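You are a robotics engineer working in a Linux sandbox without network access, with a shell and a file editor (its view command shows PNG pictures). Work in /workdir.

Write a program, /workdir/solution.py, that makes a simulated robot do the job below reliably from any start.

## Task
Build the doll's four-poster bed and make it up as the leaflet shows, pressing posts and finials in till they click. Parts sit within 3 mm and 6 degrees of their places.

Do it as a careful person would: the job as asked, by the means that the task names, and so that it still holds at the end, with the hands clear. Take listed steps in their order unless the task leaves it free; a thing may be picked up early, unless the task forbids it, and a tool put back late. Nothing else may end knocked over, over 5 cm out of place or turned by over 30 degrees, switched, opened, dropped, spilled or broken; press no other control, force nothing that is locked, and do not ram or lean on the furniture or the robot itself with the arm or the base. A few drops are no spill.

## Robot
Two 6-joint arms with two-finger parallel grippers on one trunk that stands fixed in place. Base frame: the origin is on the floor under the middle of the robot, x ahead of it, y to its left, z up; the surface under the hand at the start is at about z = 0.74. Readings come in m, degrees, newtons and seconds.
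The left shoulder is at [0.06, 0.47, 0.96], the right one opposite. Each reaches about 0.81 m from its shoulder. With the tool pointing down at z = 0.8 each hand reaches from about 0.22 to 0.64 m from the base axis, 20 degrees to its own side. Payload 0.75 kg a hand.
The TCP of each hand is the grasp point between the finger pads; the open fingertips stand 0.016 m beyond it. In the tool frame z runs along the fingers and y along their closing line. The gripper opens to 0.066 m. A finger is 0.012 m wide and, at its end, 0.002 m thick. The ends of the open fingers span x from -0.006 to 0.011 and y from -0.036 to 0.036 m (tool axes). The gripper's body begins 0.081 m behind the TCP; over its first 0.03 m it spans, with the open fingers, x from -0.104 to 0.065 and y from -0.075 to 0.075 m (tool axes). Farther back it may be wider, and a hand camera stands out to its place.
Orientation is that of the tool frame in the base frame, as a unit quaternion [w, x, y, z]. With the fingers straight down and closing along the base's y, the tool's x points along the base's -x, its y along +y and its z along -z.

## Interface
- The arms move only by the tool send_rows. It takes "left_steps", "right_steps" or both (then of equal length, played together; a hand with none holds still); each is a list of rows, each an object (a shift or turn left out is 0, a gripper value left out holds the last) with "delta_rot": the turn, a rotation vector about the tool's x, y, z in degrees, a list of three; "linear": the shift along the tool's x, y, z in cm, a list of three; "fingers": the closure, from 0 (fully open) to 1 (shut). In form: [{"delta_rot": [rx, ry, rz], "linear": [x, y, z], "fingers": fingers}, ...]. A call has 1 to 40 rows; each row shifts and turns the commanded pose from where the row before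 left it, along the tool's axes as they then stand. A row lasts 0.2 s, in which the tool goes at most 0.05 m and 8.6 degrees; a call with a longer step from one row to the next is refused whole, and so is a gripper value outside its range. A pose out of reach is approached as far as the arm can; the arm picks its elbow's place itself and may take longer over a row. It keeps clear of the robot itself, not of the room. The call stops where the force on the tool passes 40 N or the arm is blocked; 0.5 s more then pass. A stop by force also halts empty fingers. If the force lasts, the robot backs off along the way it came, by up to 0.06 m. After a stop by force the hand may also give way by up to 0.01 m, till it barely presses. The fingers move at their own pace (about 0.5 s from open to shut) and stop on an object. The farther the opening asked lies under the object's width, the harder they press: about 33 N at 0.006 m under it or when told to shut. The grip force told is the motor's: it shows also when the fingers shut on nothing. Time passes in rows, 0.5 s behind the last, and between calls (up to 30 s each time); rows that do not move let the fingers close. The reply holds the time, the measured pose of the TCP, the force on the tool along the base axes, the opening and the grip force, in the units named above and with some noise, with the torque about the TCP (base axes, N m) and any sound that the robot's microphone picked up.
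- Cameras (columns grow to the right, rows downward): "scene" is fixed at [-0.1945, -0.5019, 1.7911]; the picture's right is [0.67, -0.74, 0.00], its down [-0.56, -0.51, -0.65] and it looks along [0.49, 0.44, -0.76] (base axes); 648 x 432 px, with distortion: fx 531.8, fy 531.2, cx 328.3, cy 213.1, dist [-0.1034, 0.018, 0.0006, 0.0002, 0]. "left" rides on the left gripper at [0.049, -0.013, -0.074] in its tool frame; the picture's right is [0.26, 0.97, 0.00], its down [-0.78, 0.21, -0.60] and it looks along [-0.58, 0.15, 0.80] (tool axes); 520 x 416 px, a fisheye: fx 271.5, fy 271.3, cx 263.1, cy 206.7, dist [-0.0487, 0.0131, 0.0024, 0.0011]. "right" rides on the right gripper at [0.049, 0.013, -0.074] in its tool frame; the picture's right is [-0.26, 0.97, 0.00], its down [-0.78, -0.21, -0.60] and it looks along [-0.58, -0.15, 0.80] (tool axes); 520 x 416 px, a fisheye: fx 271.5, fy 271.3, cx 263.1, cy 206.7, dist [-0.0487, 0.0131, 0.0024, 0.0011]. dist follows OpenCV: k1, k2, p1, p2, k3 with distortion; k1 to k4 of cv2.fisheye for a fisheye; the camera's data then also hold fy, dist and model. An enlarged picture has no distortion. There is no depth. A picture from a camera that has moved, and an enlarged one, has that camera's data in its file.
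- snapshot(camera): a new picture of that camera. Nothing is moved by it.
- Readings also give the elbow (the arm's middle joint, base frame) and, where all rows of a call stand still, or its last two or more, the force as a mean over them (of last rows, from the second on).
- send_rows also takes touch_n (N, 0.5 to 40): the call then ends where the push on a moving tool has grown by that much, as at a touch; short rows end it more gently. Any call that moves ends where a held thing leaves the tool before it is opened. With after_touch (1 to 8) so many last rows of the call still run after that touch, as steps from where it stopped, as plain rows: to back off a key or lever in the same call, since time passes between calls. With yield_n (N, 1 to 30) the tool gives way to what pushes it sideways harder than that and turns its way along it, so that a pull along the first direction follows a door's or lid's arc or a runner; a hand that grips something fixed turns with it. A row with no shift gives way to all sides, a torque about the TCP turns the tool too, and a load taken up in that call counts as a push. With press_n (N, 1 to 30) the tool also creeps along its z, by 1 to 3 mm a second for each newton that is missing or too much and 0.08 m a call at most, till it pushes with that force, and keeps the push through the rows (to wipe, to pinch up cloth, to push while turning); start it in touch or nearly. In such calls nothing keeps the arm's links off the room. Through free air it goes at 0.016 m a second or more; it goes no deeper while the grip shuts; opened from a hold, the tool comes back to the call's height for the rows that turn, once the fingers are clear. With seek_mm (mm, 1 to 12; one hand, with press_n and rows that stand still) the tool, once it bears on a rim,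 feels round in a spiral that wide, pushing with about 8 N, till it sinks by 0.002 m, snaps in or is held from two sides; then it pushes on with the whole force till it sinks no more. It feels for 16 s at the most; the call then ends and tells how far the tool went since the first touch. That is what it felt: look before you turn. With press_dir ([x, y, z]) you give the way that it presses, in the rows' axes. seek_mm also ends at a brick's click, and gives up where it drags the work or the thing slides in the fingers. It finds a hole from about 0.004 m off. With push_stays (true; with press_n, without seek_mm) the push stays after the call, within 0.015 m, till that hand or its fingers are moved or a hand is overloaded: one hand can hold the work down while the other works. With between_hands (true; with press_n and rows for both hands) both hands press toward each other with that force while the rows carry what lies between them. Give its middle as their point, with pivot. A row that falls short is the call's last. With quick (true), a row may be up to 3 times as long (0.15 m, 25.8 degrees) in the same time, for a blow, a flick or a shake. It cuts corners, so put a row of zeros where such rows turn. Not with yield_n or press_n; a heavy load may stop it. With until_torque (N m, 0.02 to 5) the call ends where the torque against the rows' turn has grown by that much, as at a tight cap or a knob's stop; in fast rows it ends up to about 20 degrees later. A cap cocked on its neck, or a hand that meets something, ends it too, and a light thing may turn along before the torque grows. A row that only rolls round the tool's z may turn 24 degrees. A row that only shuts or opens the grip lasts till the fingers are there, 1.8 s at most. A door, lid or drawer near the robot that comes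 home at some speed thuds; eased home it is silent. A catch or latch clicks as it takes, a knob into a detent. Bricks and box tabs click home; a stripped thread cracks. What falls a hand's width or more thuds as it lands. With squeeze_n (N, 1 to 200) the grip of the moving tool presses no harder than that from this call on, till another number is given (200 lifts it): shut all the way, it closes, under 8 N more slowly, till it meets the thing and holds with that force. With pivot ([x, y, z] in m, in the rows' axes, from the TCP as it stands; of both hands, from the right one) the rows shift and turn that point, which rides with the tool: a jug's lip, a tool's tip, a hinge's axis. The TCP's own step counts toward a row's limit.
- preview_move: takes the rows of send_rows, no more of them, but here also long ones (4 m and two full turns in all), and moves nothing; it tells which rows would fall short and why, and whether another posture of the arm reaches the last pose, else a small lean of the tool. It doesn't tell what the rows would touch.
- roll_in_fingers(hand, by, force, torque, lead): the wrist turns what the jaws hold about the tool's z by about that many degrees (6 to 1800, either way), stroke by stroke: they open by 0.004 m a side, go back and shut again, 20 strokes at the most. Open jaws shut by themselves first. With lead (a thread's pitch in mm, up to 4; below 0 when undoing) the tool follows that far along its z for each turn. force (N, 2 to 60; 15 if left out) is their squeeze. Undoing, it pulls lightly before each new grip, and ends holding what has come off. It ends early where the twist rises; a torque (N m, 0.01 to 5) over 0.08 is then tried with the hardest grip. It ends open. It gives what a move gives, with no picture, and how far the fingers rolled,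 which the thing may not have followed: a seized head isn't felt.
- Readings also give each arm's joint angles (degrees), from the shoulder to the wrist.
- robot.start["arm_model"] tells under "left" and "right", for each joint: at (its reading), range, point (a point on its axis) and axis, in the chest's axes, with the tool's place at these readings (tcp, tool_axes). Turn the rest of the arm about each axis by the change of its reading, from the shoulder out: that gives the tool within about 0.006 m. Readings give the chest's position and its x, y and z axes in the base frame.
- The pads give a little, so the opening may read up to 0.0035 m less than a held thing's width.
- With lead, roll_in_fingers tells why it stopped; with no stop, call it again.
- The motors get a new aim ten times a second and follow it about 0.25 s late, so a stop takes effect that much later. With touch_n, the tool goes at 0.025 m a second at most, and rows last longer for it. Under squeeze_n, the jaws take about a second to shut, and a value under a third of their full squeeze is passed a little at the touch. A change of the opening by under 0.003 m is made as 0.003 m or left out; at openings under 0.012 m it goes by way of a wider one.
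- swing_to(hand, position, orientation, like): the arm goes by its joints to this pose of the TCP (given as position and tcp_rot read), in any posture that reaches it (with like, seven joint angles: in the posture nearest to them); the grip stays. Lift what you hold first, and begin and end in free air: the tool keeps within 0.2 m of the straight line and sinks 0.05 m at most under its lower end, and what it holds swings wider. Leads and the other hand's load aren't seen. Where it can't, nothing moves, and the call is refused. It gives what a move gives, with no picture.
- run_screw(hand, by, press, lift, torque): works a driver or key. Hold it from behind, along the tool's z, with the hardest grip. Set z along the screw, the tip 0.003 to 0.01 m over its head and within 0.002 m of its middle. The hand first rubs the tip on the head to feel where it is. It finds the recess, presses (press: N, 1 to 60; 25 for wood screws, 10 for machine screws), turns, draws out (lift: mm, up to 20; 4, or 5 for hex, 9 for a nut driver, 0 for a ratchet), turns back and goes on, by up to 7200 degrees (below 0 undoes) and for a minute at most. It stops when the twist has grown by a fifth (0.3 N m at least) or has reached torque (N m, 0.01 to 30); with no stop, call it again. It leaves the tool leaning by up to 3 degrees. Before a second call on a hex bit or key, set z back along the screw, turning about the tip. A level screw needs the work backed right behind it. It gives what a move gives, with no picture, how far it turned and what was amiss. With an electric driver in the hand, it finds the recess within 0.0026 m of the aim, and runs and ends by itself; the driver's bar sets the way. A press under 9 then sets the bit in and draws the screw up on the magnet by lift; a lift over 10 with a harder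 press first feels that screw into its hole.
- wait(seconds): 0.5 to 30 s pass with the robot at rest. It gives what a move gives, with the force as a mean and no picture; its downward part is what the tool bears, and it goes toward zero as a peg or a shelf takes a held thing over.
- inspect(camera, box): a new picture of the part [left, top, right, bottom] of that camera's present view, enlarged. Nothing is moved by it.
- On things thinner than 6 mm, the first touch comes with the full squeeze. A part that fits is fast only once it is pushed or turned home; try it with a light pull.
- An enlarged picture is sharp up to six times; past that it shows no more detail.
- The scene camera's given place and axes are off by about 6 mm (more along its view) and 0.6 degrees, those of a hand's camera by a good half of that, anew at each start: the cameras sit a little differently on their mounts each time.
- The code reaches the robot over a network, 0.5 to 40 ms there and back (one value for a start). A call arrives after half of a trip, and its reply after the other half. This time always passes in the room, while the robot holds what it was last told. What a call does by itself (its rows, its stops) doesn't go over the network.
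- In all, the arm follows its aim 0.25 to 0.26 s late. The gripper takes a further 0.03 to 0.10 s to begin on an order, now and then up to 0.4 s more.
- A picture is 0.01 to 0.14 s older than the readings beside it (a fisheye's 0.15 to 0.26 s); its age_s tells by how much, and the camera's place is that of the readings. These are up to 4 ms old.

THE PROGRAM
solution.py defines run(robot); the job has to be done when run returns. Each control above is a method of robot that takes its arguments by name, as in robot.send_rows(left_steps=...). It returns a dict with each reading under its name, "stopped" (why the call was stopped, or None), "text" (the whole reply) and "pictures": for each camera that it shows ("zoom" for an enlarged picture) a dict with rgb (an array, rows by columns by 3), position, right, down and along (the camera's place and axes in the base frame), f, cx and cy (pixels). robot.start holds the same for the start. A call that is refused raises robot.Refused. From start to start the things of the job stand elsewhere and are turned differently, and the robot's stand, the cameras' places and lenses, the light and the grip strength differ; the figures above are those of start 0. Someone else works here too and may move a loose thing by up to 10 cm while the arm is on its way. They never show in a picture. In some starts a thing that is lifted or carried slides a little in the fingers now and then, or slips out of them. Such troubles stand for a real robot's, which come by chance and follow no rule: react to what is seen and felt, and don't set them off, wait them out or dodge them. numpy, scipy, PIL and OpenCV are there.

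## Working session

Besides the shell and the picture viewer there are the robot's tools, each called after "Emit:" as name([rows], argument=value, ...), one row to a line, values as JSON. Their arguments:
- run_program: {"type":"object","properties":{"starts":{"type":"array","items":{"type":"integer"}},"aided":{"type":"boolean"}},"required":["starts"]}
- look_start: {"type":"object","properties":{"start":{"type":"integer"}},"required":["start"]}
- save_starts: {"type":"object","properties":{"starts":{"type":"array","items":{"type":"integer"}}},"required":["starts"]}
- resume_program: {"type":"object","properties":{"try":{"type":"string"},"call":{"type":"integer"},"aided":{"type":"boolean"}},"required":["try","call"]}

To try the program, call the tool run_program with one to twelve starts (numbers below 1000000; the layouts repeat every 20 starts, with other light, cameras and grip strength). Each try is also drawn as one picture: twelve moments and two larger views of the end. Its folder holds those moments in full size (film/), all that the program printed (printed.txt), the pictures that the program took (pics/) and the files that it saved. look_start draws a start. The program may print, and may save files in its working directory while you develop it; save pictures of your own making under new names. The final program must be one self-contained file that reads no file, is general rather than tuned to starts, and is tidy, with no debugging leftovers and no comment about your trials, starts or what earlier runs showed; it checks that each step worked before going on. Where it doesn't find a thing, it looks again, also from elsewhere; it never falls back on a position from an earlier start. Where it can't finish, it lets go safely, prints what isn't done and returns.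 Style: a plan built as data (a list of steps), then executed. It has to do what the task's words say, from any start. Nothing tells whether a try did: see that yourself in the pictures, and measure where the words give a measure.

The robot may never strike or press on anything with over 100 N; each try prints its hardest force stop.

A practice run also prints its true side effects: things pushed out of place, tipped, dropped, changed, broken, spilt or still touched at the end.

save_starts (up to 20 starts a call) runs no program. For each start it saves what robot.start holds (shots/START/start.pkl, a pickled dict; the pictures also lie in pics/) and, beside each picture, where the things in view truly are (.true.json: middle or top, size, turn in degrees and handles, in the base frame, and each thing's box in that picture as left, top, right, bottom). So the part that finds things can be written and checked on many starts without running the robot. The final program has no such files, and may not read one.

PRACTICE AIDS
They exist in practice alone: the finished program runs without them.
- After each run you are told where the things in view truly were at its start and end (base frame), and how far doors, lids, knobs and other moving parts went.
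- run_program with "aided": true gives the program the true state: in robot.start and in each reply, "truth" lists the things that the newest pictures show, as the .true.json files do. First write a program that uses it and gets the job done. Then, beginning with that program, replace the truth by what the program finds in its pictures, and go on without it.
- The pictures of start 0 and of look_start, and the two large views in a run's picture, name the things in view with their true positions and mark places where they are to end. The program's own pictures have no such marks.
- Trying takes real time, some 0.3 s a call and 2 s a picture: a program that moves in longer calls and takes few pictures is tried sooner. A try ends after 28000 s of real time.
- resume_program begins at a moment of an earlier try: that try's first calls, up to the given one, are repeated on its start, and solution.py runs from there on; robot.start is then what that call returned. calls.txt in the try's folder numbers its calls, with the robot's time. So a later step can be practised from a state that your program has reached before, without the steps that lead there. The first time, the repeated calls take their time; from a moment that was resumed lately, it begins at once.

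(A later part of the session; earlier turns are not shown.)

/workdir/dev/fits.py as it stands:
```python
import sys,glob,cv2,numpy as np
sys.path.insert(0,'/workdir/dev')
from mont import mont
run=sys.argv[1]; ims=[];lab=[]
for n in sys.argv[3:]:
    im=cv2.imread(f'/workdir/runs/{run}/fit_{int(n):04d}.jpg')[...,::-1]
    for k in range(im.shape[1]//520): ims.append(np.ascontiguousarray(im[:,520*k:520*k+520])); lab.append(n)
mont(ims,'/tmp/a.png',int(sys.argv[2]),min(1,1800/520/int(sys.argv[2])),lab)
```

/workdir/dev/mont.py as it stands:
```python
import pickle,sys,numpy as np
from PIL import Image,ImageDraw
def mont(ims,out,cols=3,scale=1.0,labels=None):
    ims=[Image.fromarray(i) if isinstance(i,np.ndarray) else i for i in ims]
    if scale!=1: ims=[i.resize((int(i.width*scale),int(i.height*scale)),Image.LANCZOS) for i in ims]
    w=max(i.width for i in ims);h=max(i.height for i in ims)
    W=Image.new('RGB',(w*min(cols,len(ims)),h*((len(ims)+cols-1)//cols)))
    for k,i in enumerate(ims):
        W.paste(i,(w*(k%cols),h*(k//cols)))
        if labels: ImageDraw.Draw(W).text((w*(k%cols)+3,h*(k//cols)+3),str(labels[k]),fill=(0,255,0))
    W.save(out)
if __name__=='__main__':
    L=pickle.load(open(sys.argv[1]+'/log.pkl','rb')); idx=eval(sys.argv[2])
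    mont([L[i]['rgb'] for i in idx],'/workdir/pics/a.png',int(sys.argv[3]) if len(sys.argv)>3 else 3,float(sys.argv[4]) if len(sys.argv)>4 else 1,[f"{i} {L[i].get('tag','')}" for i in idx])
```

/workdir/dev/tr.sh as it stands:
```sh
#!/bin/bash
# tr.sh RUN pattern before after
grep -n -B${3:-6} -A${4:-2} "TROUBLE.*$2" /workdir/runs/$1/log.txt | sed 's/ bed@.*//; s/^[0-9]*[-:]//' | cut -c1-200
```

```bash
cd /workdir; cat src/c_model.py; cat src/e_kin.py | sed -n 55,103p
```

```text
# ---------------------------------------------------------------- the kit, in mm
# The board's frame: origin in the middle of the mat's top, x away from the robot, z up.
SIDES = (-1, 1)
TABLE_Z, FLOOR_Z, DECK_Z, SLOT_Z, FRAME_Z = -9.0, 17.6, 39.0, 49.2, 50.0
BOARD_HALF = np.array([160, 390]) * MM
BED_X = 75.0
SOCKETS = [(BED_X + 36 * a, 68.0 * b) for a in (1, -1) for b in SIDES]
POST_HOLDERS = [(95.0, -165.0 - 58 * k) for k in range(4)]
FINIAL_STANDS = [(-115.0, a * y) for a in SIDES for y in (275.0, 330.0)]
PANEL_HOLDERS = {"headboard": (-110.0, 185.0), "footboard": (-110.0, -185.0)}


def board_solids():
    solids = [box((-160, 160), (-390, 390), (TABLE_Z, -0.01), "pine"), box((-160, 160), (-390, 390), (-0.01, 0), "mat")]
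    for x, y in PANEL_HOLDERS.values():
        solids.append(box(about(x, 8.2), about(y, 33.8), (0, 13), "pine"))
    for x, y in FINIAL_STANDS:
        solids += [box(about(x, 9.6), about(y, 9.6), (0, 8), "pine"), bore((x, y), 8, 3.7)]
    for x, y in POST_HOLDERS:
        solids += [box(about(x, 10.5), about(y, 10.5), (0, 11.6), "pine"), bore((x, y), 11.6, 4.3)]
    return solids


def bed_solids():
    """The bed's frame on its plate, which stands loose on the mat; it starts out with its origin on the board's."""
    solids = [box((-25, 133), (-105, 105), (0, FLOOR_Z), "pine"), box(about(BED_X, 29.5), (-61, 61), (36.9, DECK_Z), "pine")]
    for x, y in SOCKETS:
        solids += [box(about(x, 6.95), about(y, 6.95), (FLOOR_Z, FRAME_Z), "mahogany"), bore((x, y), FRAME_Z, 4.26)]
    for a in SIDES:
        solids += [box(about(BED_X, 29.05), about(68 * a, 6.95), (34.4, SLOT_Z), "mahogany"),
                   box(about(BED_X, 27.65), about(68 * a, 2.4), (SLOT_Z, SLOT_Z + 0.02), "hole"),
                   box(about(BED_X + 32.25 * a, 2.75), (-61.05, 61.05), (36.9, 47.2), "mahogany"),
                   box(about(BED_X, 32), about(54.8 * a, 3.3), (FLOOR_Z, 36.9), "mahogany")]
    return solids


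def surround_solids():
    """The table, its brink, over which a thing may stick out, and the room that the leaflet takes up."""
    leaflet = [(x, y, z) for x, z in [(180, TABLE_Z), (390, 260), (390, TABLE_Z)] for y in (-270, 270)]
    return [box((-184, 420), (-600, 600), (-50, TABLE_Z), "table"), box((-215, -184), (-600, 600), (-50, TABLE_Z), "brink"),
            Solid(leaflet, "")]


GROUND = Obstacles([Body(board_solids()[:2] + surround_solids()[:1])])


def robot_solids():
    """The robot's own deck, with room to spare, in its base frame."""
    return [box((-400, 184), (-700, 700), (500, 848), "")]


def trundle_solids():
    nose = [(x, a * y, z) for x, y, top in [(36.4, 49.2, 16.2), (41, 45.6, 13.6)] for a in SIDES for z in (0, top)]
    solids = [box((-27, -23.7), (-52, 52), (0.5, 17.5), "mahogany"), box((-23.7, -21.2), (-46.3, 46.3), (0, 16.2), "pine"),
              box((-21.2, 36.4), (-46.3, 46.3), (0, 1.8), "pine"), Solid(nose, "pine"),
              *(box((-23.7, 36.4), about(47.75 * a, 1.45), (0, 16.2), "pine") for a in SIDES)]
    for piece in ([(-41, 3.6), (-39.6, 5), (-35, 5), (-33, 2.3)], [(-33, 2.3), (-27, 2.3)]):
        solids.append(Solid(np.concatenate([ring(r, x) for x, r in piece])[:, [2, 0, 1]] + [0, 0, 9.3], "brass"))
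    return solids


def panel_solids(height, arch):
    outline = [(-1, 0), (1, 0)] + [(a, height - arch * a * a) for a in np.linspace(-1, 1, 9)]
    return [Solid([(x, 26.8 * a, z) for x in (-2, 2) for a, z in outline], "panel")]


def quilt_solids():
    patches = [((-10.25, 10.25), (30.75, 40.6)), ((10.25, 20.5), (20.5, 30.75)), ((-20.5, -10.25), (20.5, 30.75)),
               ((20.5, 27.6), (10.25, 20.5)), ((-27.6, -20.5), (10.25, 20.5))]
    return [*cushion((56, 82, 9), 9, 3.3, "patchwork"),
            *(box(x, a * np.array(y), (3, 9.02), "rose") for x, y in patches for a in SIDES)]


def canopy_solids():
    solids = [box((-34.1, 34.1), (-2.9, 2.9), (0.5, 16.9), "mahogany")]
    for a in SIDES:
        solids += [box(about(36 * a, 1.9), (-61.55, 61.55), (0.5, 16), "mahogany"),
                   box((-29.55, 29.55), about(68 * a, 1.9), (0.5, 16), "mahogany")]
        for b in SIDES:
            solids += [box(about(36 * a, 6.45), about(68 * b, 6.45), (0, 17), "mahogany"),
                       bore((36 * a, 68 * b), 17, 3.62)]
    return solids


SHAPES = {
    "bed": bed_solids(),
    "trundle": trundle_solids(),
    "headboard": panel_solids(56, 6.7),
    "footboard": panel_solids(34, 6.2),
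    "mattress": cushion((56.4, 119.2, 18.2), 10, 2, "ticking", "band"),
    "pillow": cushion((44, 26, 12), 8, 3, "linen"),
    "quilt": quilt_solids(),
    "canopy": canopy_solids(),
    "post": turned("mahogany", [(0, 2.5), (2.5, 3.7), (11.5, 3.7)], [(11.5, 6.3), (17, 6.3), (19.5, 4.1)],
                   [(19.5, 4.1), (29, 5.9), (37, 5.9), (45.5, 4)], [(45.5, 4), (48.5, 5.8), (51.5, 5.8), (54.5, 4.4)],
                   [(54.5, 4.4), (64, 5.3), (82, 5.2), (102, 3.9)], [(102, 3.9), (105.5, 6), (109.5, 6)],
                   [(109.5, 2.9), (115, 2.9), (117.5, 1.5)]),
    "finial": turned("brass", [(0, 1.7), (2.3, 3), (7.2, 3)], [(7.2, 5.4), (9.2, 5.4), (11, 3.4)],
                     [(11, 3.4), (13.3, 5.9), (20.5, 5.9), (24, 3.7), (26.3, 0.7)]),
}

FLAT, ON_ITS_SIDE, ON_ITS_FACE = np.eye(4), frame(6 * MM * Z, turn(Y, 90)), frame(2 * MM * Z, turn(Y, 90))
ROUND = ("post", "finial")
Kind = collections.namedtuple("Kind", "rests spins yaw_period yaw_step lopsided")
KINDS = {
    "trundle": Kind([FLAT], [0], 360, 12, False),
    "canopy": Kind([FLAT], [0, 180], 180, 6, False),
    "quilt": Kind([FLAT], [0, 180], 180, 12, False),
    "mattress": Kind([FLAT], [0, 180], 180, 9, False),
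    "pillow": Kind([FLAT], [0, 180], 180, 15, False),
    "finial": Kind([ON_ITS_SIDE], [0, -12, 12], 360, 30, True),
    "post": Kind([ON_ITS_SIDE], [0, -12, 12], 360, 8, True),
    "headboard": Kind([ON_ITS_FACE], [0, 180], 360, 12, True),
    "footboard": Kind([ON_ITS_FACE], [0, 180], 360, 12, True),
}
    forearm = np.stack([c * cw, c * sw, -s, -sw, cw, 0 * c, s * cw, s * sw, c], -1).reshape(*np.shape(c), 3, 3)
    W = forearm @ T[..., :3, :3]
    return np.stack([waist, lean - kink, fold + kink, np.arctan2(W[..., 1, 2], W[..., 0, 2]),
                     np.arccos(np.clip(W[..., 2, 2], -1, 1)), np.arctan2(W[..., 2, 1], -W[..., 2, 0])], -1)


def slack(q):
    """How many degrees the joints have left to their limits; below 0 where out of reach."""
    return np.degrees(np.nan_to_num(np.minimum(q - LIMITS[:, 0], LIMITS[:, 1] - q), nan=-1.0).min(-1))


# The hand, in mm of the tool's frame.
TIP, PADS = np.array([3.4, 0, 16]) * MM, np.array([3.2, 0, 12]) * MM
FULL_OPENING = 66 * MM


def camera_mount(hand):
    a = 1 if hand == "left" else -1
    axes = np.c_[[a * 0.256, 0.9666, 0], [-0.776, a * 0.206, -0.597], [-0.577, a * 0.153, 0.802]]
    return frame(np.array([48.8, -a * 13, -74.2]) * MM, Rotation.from_matrix(axes).as_matrix())


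def finger_solids(side):
    """A shut finger's tip and its root."""
    sections = [(16, -1.54, 8.34, -0.13, 1.73), (-28, -17.56, 16.92, 4.39, 21.58), (-33, -19.4, 17.9, 4.9, 23.5),
                (-50, -27, 28, 6.7, 26.3), (-81, -21, 21, 7.5, 28)]
    corners = [[(x, side * y, s[0]) for x in s[1:3] for y in s[3:]] for s in sections]
    return [Solid(np.concatenate(corners[:2]), "black"), Solid(np.concatenate(corners[1:]), "black")]


@functools.cache
def palm_solids(hand):
    """What lies behind the fingers, with some mm to spare: rail, motor, the two cameras."""
    side = -13 if hand == "left" else 13
    mount = [(-36, -112), (-36, -138), (-78, -143), (-119, -121), (-107, -90), (-70, -106)]
    cube = [(20, -94), (50, -100), (71, -82), (60, -66), (38, -79), (20, -84)]
    return [box((-26, 26), (-79, 79), (-104, -77), "black"), box((-41, 35), (-34, 34), (-104, -80), "black"),
            box((-41, 30), (-38, 38), (-215, -104), "black"),
            Solid([(x, y, z) for x, z in mount for y in (-27, 27)], "black"),
            Solid([(x, y, z) for x, z in cube for y in about(side, 14)], "black")]


def hand_figure(hand, T, opening):
    """The bodies of a hand at this pose: two fingers and the palm."""
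    return [*(Body(FINGERS[side], T @ frame(side * opening / 2 * Y)) for side in SIDES), Body(palm_solids(hand), T)]


FINGERS = {side: finger_solids(side) for side in SIDES}
LIMB_SOLIDS = {1: [box((-30, 85), (-52, 52), (-30, 330), "black")], 2: [box((-28, 28), (-42, 42), (-30, 320), "black")]}
```

View /tmp/a.png

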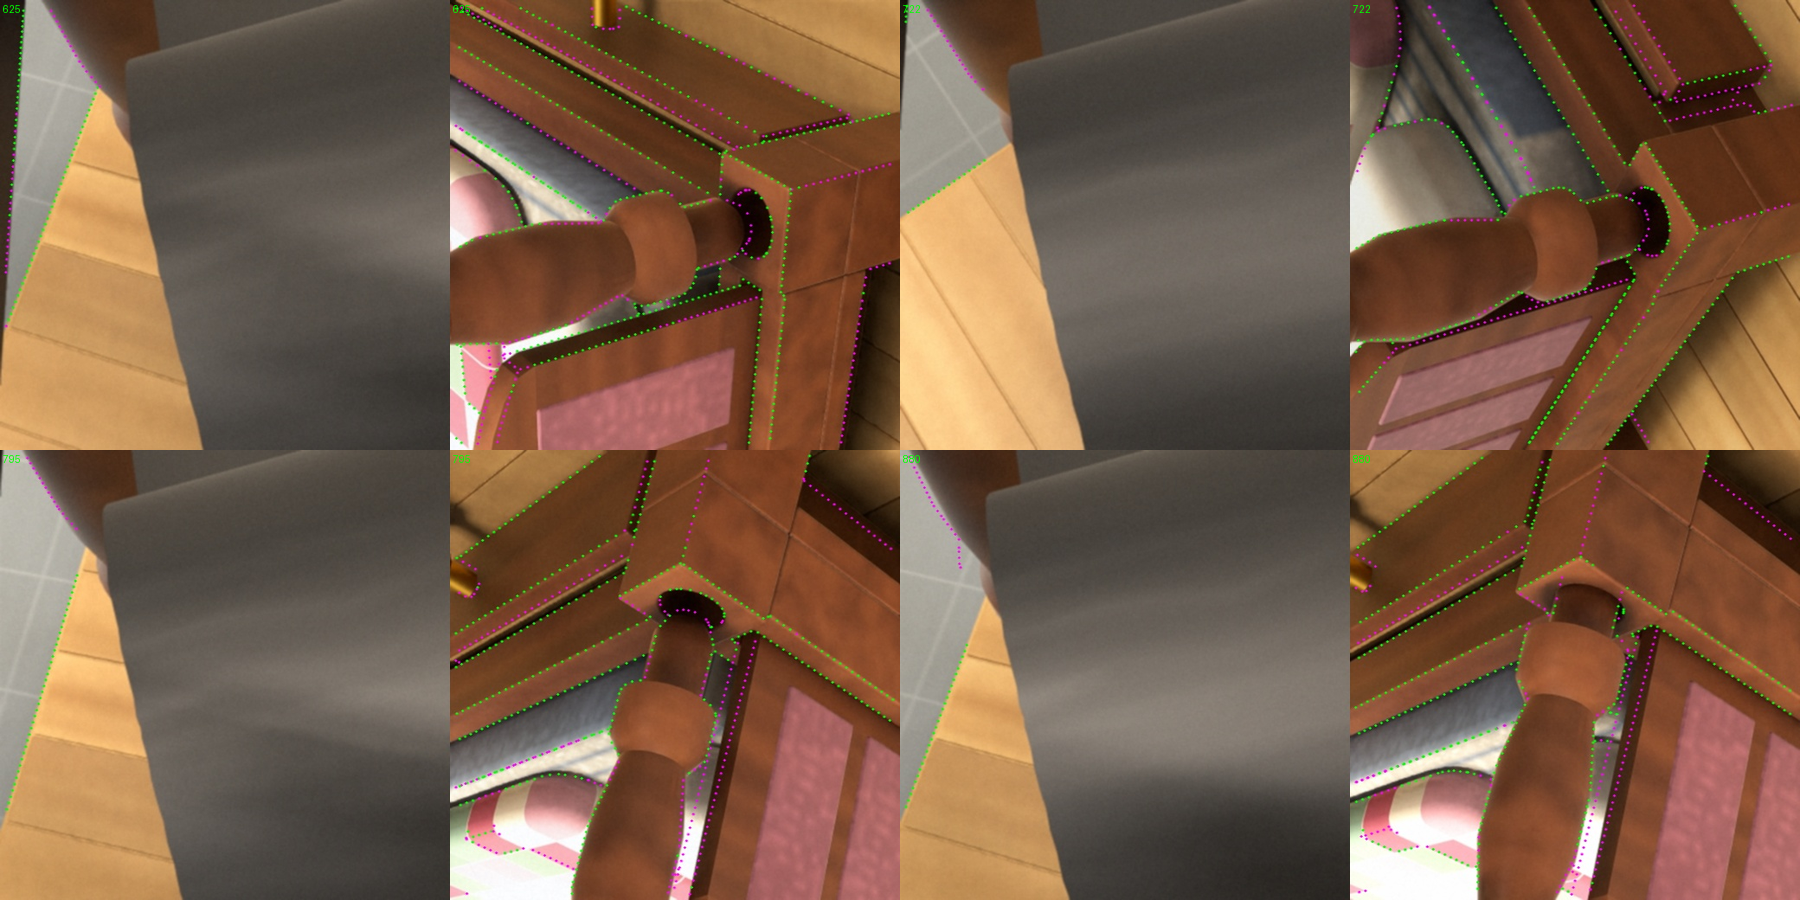

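```bash
cd /workdir; echo == 0; dev/tr.sh 031_start0 headboard 5 14; echo == 8; dev/tr.sh 031_start8 headboard 5 6;  echo == 13; dev/tr.sh 031_start13 mattress 4 6
```

```text
== 0
[117 202] settled 0.4mm [ 0.2 -0.2  1.5] [ 0.56  0.5  -0.  ]
[118 203] brought [ 0.8 -0.5 -0.4] [-0.04 -0.1  -0.2 ] [ 4.2 -3.3 -0.8]
[121 204] entered? 0.66 [ 0.4 -1.2 -5.6] [-0.61  0.11 -0.17] headboard@[75.5 67.3 71.6] yaw89.8 tilt0.6 (true [75 68 71] -90 0)
[122 207] brought [ 0.5 -0.1  2.6] [-0.04 -0.14 -0.06] [-0.6 -0.3  5.8]
[128 212] check 0.57 [-0.  -3.3  3. ] [-2.91 -1.4  -0.16] headboard@[74.5 66.3 68.9] yaw89.7 tilt3.2 (true [76 70 66] 270 5)
[128 212] TROUBLE the headboard does not sit right
[134 223] examined 0.76 headboard@[75.6 70.4 67.2] yaw89.8 tilt4.7 (true [76 70 66] 270 5)
[134 223] plan left 0.30 True 16 15
[138 228] seen 0.75 headboard@[75.6 70.2 67.3] yaw89.9 tilt4.8 (true [76 70 66] 270 5)
[141 232] seen 0.72 headboard@[75.6 70.2 67.3] yaw89.8 tilt4.7 (true [76 70 66] 270 5)
[143 234] gripped 0.6mm 3.2mm 4.0mm
[146 237] in hand 0.67 headboard@[75.4 69.2 90.7] yaw90.2 tilt3.7 (true [75 69 89] -90 4)
[152 244] in hand 0.78 headboard@[75.2 66.  88.5] yaw90.1 tilt0.7 (true [75 66 88] 270 1)
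[153 247] brought [ 1.1  1.2 -0.8] [ 0.18 -0.05  0.14] [0.2 0.3 1.9]
[162 253] align 0.56 [1.6 0.  0.2] [-0.25 -0.27 -0.13] changed [-0.  -0.2 -0. ] [-0.19 -0.19 -0.12] headboard@[76.8 68.2 79.4] yaw89.8 tilt0.4 (true [76 68 79] 269 1)
[168 260] settled 1.5mm [-0.9  1.2  0.6] [-0.08  0.13  0.24]
[169 262] brought [ 2.3 -0.5  2.3] [-0.07 -0.5  -0.04] [-1.4  1.1  1.8]
[172 263] entered? 0.76 [ 0.8 -0.2 -3.4] [ 0.23 -0.53 -0.13] headboard@[77.  67.5 73.8] yaw89.5 tilt0.6 (true [77 67 73] 270 0)
[173 266] brought [0.1 0.9 2. ] [0.22 0.   0.19] [-2.7  1.   4.7]
[179 271] check 0.47 [ 0.8 -2.  -0.4] [-1.86 -1.   -1.94] headboard@[76.8 66.7 65.6] yaw87.7 tilt2.1 (true [77 66 66] 270 4)
== 8
[128 221] settled 0.4mm [-0.3  0.1  1.6] [0.2  0.68 0.09]
[129 222] brought [ 0.  -1.   2.5] [ 0.07 -0.23 -0.04] [ 1.8 -1.   0.6]
[132 223] entered? 0.86 [ 0.  -0.3 -3.8] [ 0.66 -0.24 -0.07] headboard@[75.5 67.4 73.4] yaw89.9 tilt0.7 (true [75 68 72] -90 1)
[133 226] brought [ 0.5 -0.   2.9] [-0.   -0.13 -0.02] [-1.3  1.1  5.1]
[139 231] check 0.42 [-2.5 -0.1  1. ] [0.65 1.21 0.19] headboard@[73.9 67.6 67. ] yaw90.0 tilt1.4 (true [75 70 66] -90 5)
[139 231] TROUBLE the headboard does not sit right
[145 244] examined 0.64 headboard@[75.3 73.  66.8] yaw90.4 tilt1.1 (true [75 70 66] -90 5)
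[145 244] plan left 0.75 True 60 60
[150 262] seen 0.37 headboard@[75.5 72.8 67. ] yaw90.4 tilt1.0 (true [75 70 66] -90 5)
[153 266] seen 0.48 headboard@[75.5 72.8 67.1] yaw90.4 tilt1.0 (true [75 70 66] -90 5)
[155 268] gripped 0.7mm 3.1mm 4.0mm
[158 271] in hand 0.82 headboard@[73.2 73.7 87.7] yaw90.1 tilt2.1 (true [73 72 88] -90 1)
== 13
[258 428] align 0.70 [-0.6  0.4  1.3] [0.46 1.66 0.64] changed [-0.3  0.3  0.9] [1.08 0.64 0.24] mattress@[70.5  0.7 70.5] yaw0.4 tilt18.3 (true [70  0 70] 1 21)
[264 436] settled 1.1mm [0.2 0.9 8.8] [0.29 0.65 0.43]
[265 437] brought [ 1.3 -1.   2.3] [ 0.18 -0.31 -0.07] [ 4.9  2.8 -1.3]
[270 441] check 0.77 [ 1.4 -1.3 -1.1] [-0.61  3.46 -0.67] mattress@[77.6 -0.8 47. ] yaw-0.8 tilt3.5 (true [77 -1 48] 0 0)
[270 441] TROUBLE the mattress does not sit right
[276 453] examined 0.74 mattress@[77.5 -0.1 48. ] yaw-1.4 tilt2.6 (true [77 -1 48] 0 0)
[279 455] check 0.77 [ 1.2 -0.1  0. ] [-0.9   2.39 -0.9 ] mattress@[77.3  0.5 48.1] yaw-1.0 tilt2.6 (true [77 -1 48] 0 0)
DUMP 04_mattress call 279
[279 455] real 1638 cpu 107
[285 466] examined 0.70 pillow@[-32.8 327.4   6.6] yaw170.1 tilt0.1 (true [-33 327   6] 170 0)
[285 466] plan left 0.25 False 10 10
```

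```bash
cd /workdir; awk '/DUMP 02_head/{f=1} f' runs/031_start18/log.txt | sed 's/ bed@.*//' | cut -c1-170 | head -70
```

```text
DUMP 02_headboard call 147
[147 270] real 996 cpu 73
[153 281] examined 0.72 footboard@[-106.9 -184.4   14.6] yaw0.7 tilt0.4 (true [-110 -185   17] 0 0)
[153 281] plan right 1.09 True 45 45
[157 291] seen 0.18 footboard@[-107.6 -184.4   14.7] yaw-179.3 tilt0.5 (true [-110 -185   17] 0 0)
[157 291] TROUBLE the footboard is not where it was
[163 301] examined 0.68 footboard@[-111.1 -179.9   14.8] yaw178.9 tilt3.3 (true [-110 -185   17] 0 0)
[163 301] plan right 1.61 True 43 45
[168 320] seen 0.20 footboard@[-111.  -180.    14.9] yaw179.0 tilt3.1 (true [-110 -185   17] 0 0)
[171 323] seen 0.16 footboard@[-111.  -180.    14.9] yaw179.1 tilt3.1 (true [-110 -185   17] 0 0)
[174 327] gripped 0.9mm 3.1mm 4.0mm
[177 329] in hand 0.34 footboard@[-106.1 -183.    45. ] yaw-178.7 tilt17.7 (true [-110 -186   43] -1 1)
[177 329] TROUBLE the footboard has slid in the fingers
[183 346] in hand 0.45 footboard@[ 76.  -70.7  80.4] yaw-91.4 tilt17.5 (true [ 77 -73  78] 88 18)
[183 346] TROUBLE the footboard has slid in the fingers
[186 357] in hand 0.41 footboard@[-118.5  -38.    32.9] yaw-31.4 tilt44.7 (true [-117  -39   32] 150 45)
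[187 359] brought [0.5 0.7 0.5] [ 0.21 -0.3  -0.12] [-2.7 -3.   2.7]
[197 379] examined 0.69 footboard@[-121.7  -39.2    2. ] yaw151.2 tilt88.7 (true [-122  -39    2] 151 90)
[197 379] nudge left 0.37 [-1.8 -5.1 -0. ] [-0.   -0.    8.59] [-12.7 -12.7   0. ] [0. 0. 0.]
[214 418] examined 0.52 footboard@[-122.8  -42.1    3. ] yaw138.2 tilt88.7 (true [-122  -41    2] 152 90)
[214 418] nudge right 0.18 [-4.5  3.3  0. ] [-0.   -0.   11.97] [-15.6   9.    0. ] [0. 0. 0.]
[230 454] examined 0.78 footboard@[-122.   -41.1    1.9] yaw114.7 tilt89.0 (true [-122  -41    2] 152 90)
[230 454] nudge right 0.10 [-17.3  10.    0. ] [0. 0. 0.] [-24.2  14.    0. ] [0. 0. 0.]
[247 497] examined 0.74 footboard@[-122.1  -41.3    2. ] yaw121.7 tilt89.0 (true [-122  -41    2] 152 90)
[247 497] nudge right 0.18 [-4.5  3.3 -0. ] [-0.   -0.   12.02] [-15.6   9.    0. ] [0. 0. 0.]
[255 514] TROUBLE the footboard cannot be taken the right way
[263 526] examined 0.77 footboard@[-122.1  -40.7    2. ] yaw113.4 tilt88.7 (true [-122  -41    2] 152 90)
[263 526] nudge left 0.68 [-14.1 -14.1   0. ] [-0.  0. -0.] [-19.8 -19.8   0. ] [0. 0. 0.]
[279 576] examined 0.55 footboard@[-130.2  -53.6    3. ] yaw139.3 tilt87.9 (true [-130  -52    2] 150 90)
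[279 576] nudge right 0.09 [7.2 1.1 0. ] [ 0.   -0.   13.35] [ 12.7 -12.7   0. ] [0. 0. 0.]
[296 615] examined 0.60 footboard@[-129.3  -53.3    0.5] yaw102.0 tilt89.1 (true [-130  -52    2] 150 90)
[296 615] TROUBLE no grip brings the footboard to its place
[302 654] examined 0.65 footboard@[-129.9  -52.1    2.3] yaw115.9 tilt88.5 (true [-130  -52    2] 150 90)
[302 654] nudge right 0.09 [7.2 1.1 0. ] [-0.    0.   13.37] [ 12.7 -12.7   0. ] [0. 0. 0.]
[319 685] examined 0.82 footboard@[-129.   -51.1    1.2] yaw89.0 tilt89.3 (true [-130  -52    2] 150 90)
[319 685] nudge right 0.09 [-7.1  7.1  0. ] [ 0. -0.  0.] [-12.7  12.7   0. ] [0. 0. 0.]
[334 721] examined 0.80 footboard@[-129.1  -51.     1.4] yaw88.2 tilt89.3 (true [-130  -52    2] 150 90)
[334 721] nudge right 0.15 [-8.9  2.2  0. ] [-0.  -0.   4.6] [-17.4   4.7   0. ] [0. 0. 0.]
[349 755] examined 0.70 footboard@[-129.3  -50.5    1.9] yaw101.4 tilt89.0 (true [-130  -52    2] 150 90)
[349 755] nudge right 0.10 [-8.2  4.8  0. ] [-0.   -0.    5.11] [-15.6   9.    0. ] [0. 0. 0.]
[356 774] TROUBLE the footboard cannot be taken the right way
[364 788] examined 0.58 footboard@[-129.9  -52.3    2.6] yaw133.9 tilt87.4 (true [-130  -52    2] 150 90)
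[364 788] nudge right 0.15 [-6.   3.2  0. ] [ -0.    -0.   -10.88] [-15.6   9.    0. ] [0. 0. 0.]
[380 817] examined 0.56 footboard@[-130.2  -52.4    2.3] yaw129.6 tilt87.6 (true [-130  -52    2] 150 90)
[380 817] nudge right 0.16 [-6.   3.2  0. ] [  0.    -0.   -10.85] [-15.6   9.    0. ] [0. 0. 0.]
[395 848] examined 0.67 footboard@[-129.7  -51.8    2.7] yaw128.2 tilt87.7 (true [-130  -52    2] 150 90)
[395 848] nudge right 0.16 [-6.   3.2  0. ] [  0.    -0.   -10.87] [-15.6   9.    0. ] [0. 0. 0.]
[410 877] examined 0.60 footboard@[-129.8  -52.     2.5] yaw134.5 tilt87.0 (true [-130  -52    2] 150 90)
[410 877] nudge right 0.16 [-6.1  3.2 -0. ] [  0.    -0.   -10.93] [-15.6   9.    0. ] [0. 0. 0.]
[419 896] TROUBLE the footboard cannot be taken the right way
[427 910] examined 0.68 footboard@[-129.5  -51.3    1.5] yaw81.0 tilt89.6 (true [-130  -52    2] 150 90)
[427 910] nudge right 0.17 [-6.1  0.   0. ] [ -0.    -0.   -13.49] [-17.4   4.7   0. ] [0. 0. 0.]
[442 936] examined 0.67 footboard@[-129.3  -51.8    0.9] yaw79.5 tilt89.6 (true [-130  -52    2] 150 90)
[442 936] nudge right 0.17 [-6.1  0.   0. ] [ -0.     0.   -13.47] [-17.4   4.7   0. ] [0. 0. 0.]
[457 962] examined 0.63 footboard@[-128.6  -51.4    0.3] yaw60.0 tilt90.0 (true [-130  -52    2] 150 90)
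[457 962] TROUBLE no grip brings the footboard to its place
```

```bash
cd /workdir; python3 dev/fits.py 031_start18 4 153 157 163 168 171 177 183 197 | head
```

```text
(no output)
```

```bash
cd /workdir; cat src/i_plan.py
```

```text
# ---------------------------------------------------------------- choosing grips and postures
Grips = collections.namedtuple("Grips", "poses widths costs fits")


def pinches(anchors, closing, width, tilts, depth=None, floor=None, leans=(0,), cost=0.0):
    """Grips at these points of a part (mm), closing along that axis and tilted from straight down about it.

    The fingertips reach `depth` past the point, or down to the height `floor`.
    """
    for anchor, tilt, lean, flip in itertools.product(anchors, tilts, leans, SIDES):
        R = turn(closing, tilt) @ np.c_[np.cross(flip * closing, -Z), flip * closing, -Z] @ turn(X, lean)
        drop = 5 * abs(R[2, 0]) + width / 2 * abs(R[2, 1])
        past = depth if floor is None else min((anchor[2] - floor - drop) / -R[2, 2], 10)
        yield frame((anchor + past * R[:, 2]) * MM - R @ TIP, R), width * MM, cost + abs(lean) / 6 + abs(tilt) / 300


def lying(rest, grips):
    """Grips that were given for a part as it lies in this pose, in the part's own frame."""
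    return [(inv(rest) @ pose, width, cost) for pose, width, cost in grips]


def grip_choices(kind):
    flat, steep = range(-50, 51, 10), range(-75, 76, 15)
    if kind == "trundle":
        for a in SIDES:
            yield from pinches([(x, 47.75 * a, 11) for x in (-5, 8, 20)], Y, 2.9, flat, floor=4)
        yield from pinches([(-37.3, 0, 9.3)], Y, 10, range(-60, 51, 10), floor=2)
    elif kind in PANEL_HOLDERS:
        top = SHAPES[kind][0].points[:, 2].max() / MM
        yield from pinches([(0, 0, top - 9)], X, 4, steep, depth=5)
        yield from pinches([(0, y, top - 12) for y in (-14, 14)], X, 4, steep, depth=4, cost=0.3)
        yield from pinches([(0, y, top - 10) for y in (-21, 21)], X, 4, [-75, -65, -55, 55, 65, 75], depth=3, cost=1.2)
        yield from lying(ON_ITS_FACE, pinches([(top - 13, 0, 2)], Y, 53.6, range(-60, 61, 10), floor=0.4, cost=1.5))
    elif kind == "mattress":
        for y in (0, -15, 15, -30, 30):
            yield from pinches([(0, y, 12)], X, 56, flat, floor=7, leans=(0, -5, 5), cost=abs(y) / 40)
        yield from pinches([(0, y, 9) for y in (-25, 0, 25)], X, 56, flat[1::2], floor=2, leans=(-9, 9), cost=0.5)
    elif kind == "quilt":
        for y in (0, -12, 12, -24, 24):
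            yield from pinches([(0, y, 4.5)], X, 56, flat, floor=0.8, cost=abs(y) / 40)
    elif kind == "pillow":
        yield from pinches([(0, 0, 6)], X, 44, range(-60, 61, 10), floor=1.2, leans=(0, -5, 5))
        for a in SIDES:
            yield from pinches([(0, 0, 6)], turn(Z, 22 * a) @ X, 45.7, range(-60, 61, 10), floor=1.2, leans=(0, -5, 5), cost=0.7)
        yield from pinches([(x, 0, 6) for x in (0, -8, 8)], Y, 26, range(-60, 61, 10), floor=1.2, leans=(0, -8, 8))
    elif kind == "canopy":
        yield from pinches([(x, 0, 10) for x in (-12, 0, 12)], Y, 5.8, range(-60, 61, 10), floor=2)
        for a in SIDES:
            yield from pinches([(36 * a, y, 10) for y in (-45, -20, 20, 45)], X, 3.8, flat, floor=2, cost=0.8)
            yield from pinches([(x, 68 * a, 10) for x in (-10, 10)], Y, 3.8, flat, floor=2, cost=1.2)
    elif kind == "post":
        for depth, cost in ((8, 0), (3, 0.6)):
            yield from pinches([(0, 0, z) for z in (88, 74)], Y, 10, range(-50, -101, -10), depth, cost=cost)
        yield from lying(ON_ITS_SIDE, pinches([(33, 0, 6)], Y, 11.8, flat[::2], floor=1.5, cost=1))
    else:
        for depth in (5, 3.5, 2, 1):
            yield from pinches([(0, 0, 17.5)], Y, 11.8, range(-20, -101, -10), depth, cost=(5 - depth) / 4)
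        for x, closing, width, cost in ((17, Y, 11.8, 0.8), (8.5, Y, 10.8, 1.4), (1.2, Y, 6, 2), (13.1, X, 26.3, 1.6)):
            yield from lying(ON_ITS_SIDE, pinches([(x, 0, 6)], closing, width, range(-45, 46, 15), floor=1.5, cost=cost))
        yield from lying(ON_ITS_SIDE, pinches([(17, 0, 6)], Y, 11.8, range(-30, 31, 15), floor=1.5, leans=(-14, 14)))


@functools.cache
def grips_for(kind):
    poses, widths, costs = map(np.array, zip(*grip_choices(kind)))
    part = Obstacles([Body(SHAPES[kind])])

    @functools.cache
    def fits(number):
        """Whether the hand keeps off the part itself, but for the pads."""
        figure = hand_figure("left", poses[number], widths[number] + 4 * MM)
        return part.clear(figure[:2], 0.6 * MM) and part.clear(figure[2:], 5 * MM)

    return Grips(poses, widths, costs, fits)


def stances(poses, width, costs):
    """Poses of the hand on a part that are known to fit it."""
    return Grips(np.array(poses), np.full(len(poses), width), np.array(costs, float), lambda number: True)


def alike(kind, pose):
    """The poses that a part cannot be told from, as far as they matter for gripping it."""
    spins = KINDS[kind].spins
    if kind in ROUND and abs(pose[2, 2]) > 0.9:
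        spins = range(0, 360, 15)
    elif kind in ROUND:
        spins = np.degrees(np.arctan2(-pose[2, 1], -pose[2, 0])) + np.array(spins)
    return [pose @ frame(R=turn(Z, spin)) for spin in spins]


def posture_cost(q):
    """How awkward these joint angles are; infinite where they leave no room for corrections."""
    room = np.degrees(np.minimum(q - LIMITS[:, 0], LIMITS[:, 1] - q))
    cost = (np.maximum(1 - room / 22, 0) ** 2).sum(-1) * 2.5 + 0.15 * np.abs(q[..., 3]) + 0.04 * np.abs(q[..., 5])
    return np.where(slack(q) > 4, cost + 0.5 * np.maximum(8 - slack(q), 0), np.inf)


class Stations:
    """The hand's poses for each pose of a part and each grip, with their costs; these are checked only on demand."""

    def __init__(self, room, arm, part, poses, costs, grips):
        self.arm, self.poses, self.widths = arm, np.array(poses), grips.widths
        self.tools = self.poses[:, None] @ grips.poses
        q = arm.offsets.rough_joints(self.tools) - arm.offsets.joint_errors(arm.q)
        self.cost = np.reshape(costs, (-1, 1)) + posture_cost(q) + arm.reluctance(q) + np.maximum(-self.tools[..., 2, 0] - 0.2, 0)
        palm = np.concatenate([solid.points for solid in palm_solids(arm.hand)])
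        self.cost[(self.tools[..., 2, :3] @ palm.T).min(-1) + self.tools[..., 2, 3] < TABLE_Z * MM] = np.inf
        self.checked = np.zeros(self.cost.shape, bool)
        self.others = room.obstacles(part)

    def check(self, i, n):
        self.checked[i, n] = True
        self.cost[i, n] += crowding(self.arm, self.tools[i, n], self.widths[n], self.others)


def room_to_open(arm, T, width, others):
    """How wide the fingers can open at this pose, on a part of this width: the more the better; None if not at all."""
    for margin, spare in np.array([(11, 2), (8, 1.5), (6, 1), (4.5, 0.5)]) * MM:
        opening = min(width + margin, FULL_OPENING) if width else 0
        fingers = hand_figure(arm.hand, T, opening)[:2]
        if GROUND.clear(fingers, 0.2 * MM) and others.clear(fingers, spare):
            return opening
    return None


def crowding(arm, T, width, others):
    """A cost for how near the hand, shut on the part or open, comes to things at this pose and on its ways there and away."""
    wide = room_to_open(arm, T, width, others)
    if wide is None or not GROUND.clear([Body(palm_solids(arm.hand), T)], 4 * MM):
        return np.inf
    least = 6 * MM
    for shift, opening in [(0 * Z, wide), (0 * Z, width), (0.025 * Z, width), (-0.018 * T[:3, 2], wide), (-STAND_OFF * T[:3, 2], wide)]:
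        q = arm.offsets.joints(shifted(T, shift))
        figure = hand_figure(arm.hand, shifted(T, shift), opening)
        least = others.clearance(figure[:2], least, 0.5 * MM)
        if least < 0.5 * MM or slack(q) < 1:
            return np.inf
        least = others.clearance(figure[2:] + arm.limbs(q), least + 3 * MM, 3.5 * MM) - 3 * MM
    tight = max(1 - (wide - width) / (10 * MM), 0) if width else 0
    return np.inf if least < 0.5 * MM else 1.2 * (1 - least / (6 * MM)) ** 2 + 2 * tight


STAND_OFF = 35 * MM
Transfer = collections.namedtuple("Transfer", "cost arm width start take goal leave")


def cheapest(pairs, grips, limit=np.inf):
    """The best way to carry a part between the stations of one of these pairs, if it costs under the limit."""
    usable = grips.costs.copy()
    for _ in range(1500):
        totals = np.array([usable + a.cost.min(0) + b.cost.min(0) for a, b in pairs])
        k, n = np.unravel_index(totals.argmin(), totals.shape)
        if not totals[k, n] < limit:
            break
        (a, b), (i, j) = pairs[k], (stations.cost[:, n].argmin() for stations in pairs[k])
        if not grips.fits(n):
            usable[n] = np.inf
        elif not b.checked[j, n]:
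            b.check(j, n)
        elif not a.checked[i, n]:
            a.check(i, n)
        else:
            return Transfer(totals[k, n], a.arm, grips.widths[n], a.poses[i], a.tools[i, n], b.poses[j], b.tools[j, n])
    return None


def transfer(room, part, starts, goals, limit=np.inf):
    """The best way to carry a part from one of these (pose, cost) to one of those."""
    grips = grips_for(part.kind)
    pairs = [[Stations(room, arm, part, *zip(*ends), grips) for ends in (starts, goals)] for arm in room.arms]
    return cheapest(pairs, grips, limit)


def station(room, arms, part, goals, grips):
    """The best way for one of these arms to stand on a part in one of these (pose, cost)."""
    way = cheapest([2 * [Stations(room, arm, part, *zip(*goals), grips)] for arm in arms], grips._replace(costs=2 * grips.costs))
    return way and way._replace(cost=way.cost / 2)


def leaving(room, arm, goals):
    """The best of these (pose, cost) in which an arm can leave its part, as it holds it now."""
    return station(room, [arm], arm.held, goals, stances([inv(arm.held.local)], arm.opening, [0]))


def lay_bys(room, part):
    """Poses on the bare mat, clear of everything, where a part can be put down to take it anew."""
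    rest, others, found = KINDS[part.kind].rests[0], room.obstacles(part), []
    for x, y in itertools.product(np.arange(-0.12, 0.13, 0.04), np.arange(-0.32, 0.33, 0.04)):
        for yaw in range(0, 360, 30):
            pose = frame([x, y, 0], turn(Z, yaw)) @ shifted(rest, -apply(rest, part.middle) * [1, 1, 0])
            corners = apply(pose, part.corners)
            low, high = corners.min(0), corners.max(0)
            apart = (np.abs(others.centres - (low + high) / 2) - others.halves - (high - low) / 2)[:, :2].max(1).min()
            if apart > 10 * MM and (np.abs(corners[:, :2]) < BOARD_HALF - 15 * MM).all():
                found.append((pose, max(1 - apart / (30 * MM), 0)))
    return found


def cheapest_each(room, part, poses, others):
    """For each of many poses, roughly what it costs to carry a part between there and one of the others."""
    grips = grips_for(part.kind)
    return np.min([(Stations(room, arm, part, poses, np.zeros(len(poses)), grips).cost + grips.costs
                    + Stations(room, arm, part, *zip(*others), grips).cost.min(0)).min(1) for arm in room.arms], 0)


def plan(room, part, goals):
    """How to take a part, if at all, and whether that is for one of the goals (pose, cost) or for a lay-by on the way."""
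    starts = [(pose, 0) for pose in alike(part.kind, part.pose)]
    direct = transfer(room, part, starts, goals)
    if direct and direct.cost < 4:
        return direct, True
    poses, costs = map(np.array, zip(*lay_bys(room, part)))
    costs = costs + cheapest_each(room, part, poses, starts)
    for _ in range(8):
        onward = transfer(room, part, list(zip(poses, costs)), goals, direct.cost if direct else np.inf)
        if onward is None:
            break
        first = transfer(room, part, starts, [(pose, 0) for pose in alike(part.kind, onward.start)])
        if first:
            return first, False
        costs[norm((poses - onward.start).reshape(len(poses), -1)) < 0.07] = np.inf
    return direct, True


def fingertip_stances(grips, opening, height):
    """The hand's poses, each moved along x till what is under this height of it just touches the plane x = 0."""
    poses = []
    for pose in grips:
        tips = np.concatenate([apply(finger.pose, finger.solids[0].wire) for finger in hand_figure("left", pose, opening)[:2]])
        poses.append(shifted(pose, -tips[tips[:, 2] < height, 0].max() * X))
    return poses


def pushes(part):
    """Pushes at the side of a lying part: the frames in which each begins and ends, and the poses that the part goes through.

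    A part that lies on the table can also be pushed from above the board.
    """
    floor, radius = part.marks[:, 2].min(), norm((part.marks - part.centre)[:, :2]).max()
    for yaw, offset in itertools.product(range(0, 360, 15), np.linspace(-0.7, 0.7, 9)):
        R = turn(Z, yaw)
        origin = part.centre + R @ [-radius - MM, offset * radius, 0]
        (depth,), _, (normal,), _ = cast([part], origin, R.T[:1])
        if normal @ R[:, 0] < -0.9:
            touch, step, poses = origin + depth * R[:, 0], 10 * MM * R[:, 0], [part.pose]
            touch[2] = max(floor, -MM) if (np.abs(touch - step)[:2] < BOARD_HALF + 3 * MM).all() else floor
            start = frame(touch - 0.8 * step, R)
            for _ in range(5):
                lever = (touch - apply(poses[-1], part.middle)) * [1, 1, 0]
                swing = np.degrees(np.cross(lever, step)[2] / (lever @ lever + (0.55 * radius) ** 2))
                poses, touch = [*poses, frame(touch + step, turn(Z, swing)) @ shifted(poses[-1], -touch)], touch + step
                yield start, frame(touch, R), poses


def stays_level(part, pose):
    """Whether a part that is pushed to this pose keeps to the mat, or to the table if it lies there."""
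    before, after = part.centre[:2], apply(pose, part.middle)[:2]
    if (np.abs(before) < BOARD_HALF).all() or part.centre[2] > -MM:
        return (np.abs(after) < np.maximum(BOARD_HALF - 0.02, np.abs(before))).all()
    return after[0] > min(before[0], -0.15) - 2 * MM and GROUND.clear([Body(part.solids, shifted(pose, 3 * MM * Z))], 0)


def nudging(room, part, needed):
    """A push that makes an awkward part easy to take, and the pose that it leads to; None where none helps."""
    grips, others = grips_for(part.kind), room.obstacles(part)

    def taking(pose):
        way = station(room, room.arms, part, [(like, 0) for like in alike(part.kind, pose)], grips)
        return way.cost if way else np.inf

    limit = 4 if needed else min(taking(part.pose) - 1.5, 4)
    if limit < 3 or part.centre[2] > 12 * MM:
        return None
    hands = [frame(R=turn(Z, yaw)) @ pose for yaw in range(-90, 91, 30)
             for pose, _, _ in pinches([(0, 0, 5)], Y, 0, range(-45, 1, 15), floor=2)]
    tips = stances(fingertip_stances(hands, 0, np.ptp(part.marks[:, 2])), 0, np.zeros(len(hands)))
    options, least = list(pushes(part)), others.clearance([part], 3 * MM) - MM
    ends = [alike(part.kind, poses[-1])[0] for _, _, poses in options]
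    costs = np.min([(Stations(room, arm, part, ends, 0, grips).cost + grips.costs).min(1) for arm in room.arms], 0)
    for k in np.argsort(costs + [0.15 * len(poses) for _, _, poses in options])[:300]:
        start, end, poses = options[k]
        if costs[k] < limit and stays_level(part, poses[-1]) and all(others.clear([Body(part.solids, pose)], least) for pose in poses[1:]):
            way = cheapest([[Stations(room, arm, part, [pose], 0, tips) for pose in (start, end)] for arm in room.arms], tips, 5)
            if way and taking(poses[-1]) < limit:
                return way, poses[-1]
    return None
```

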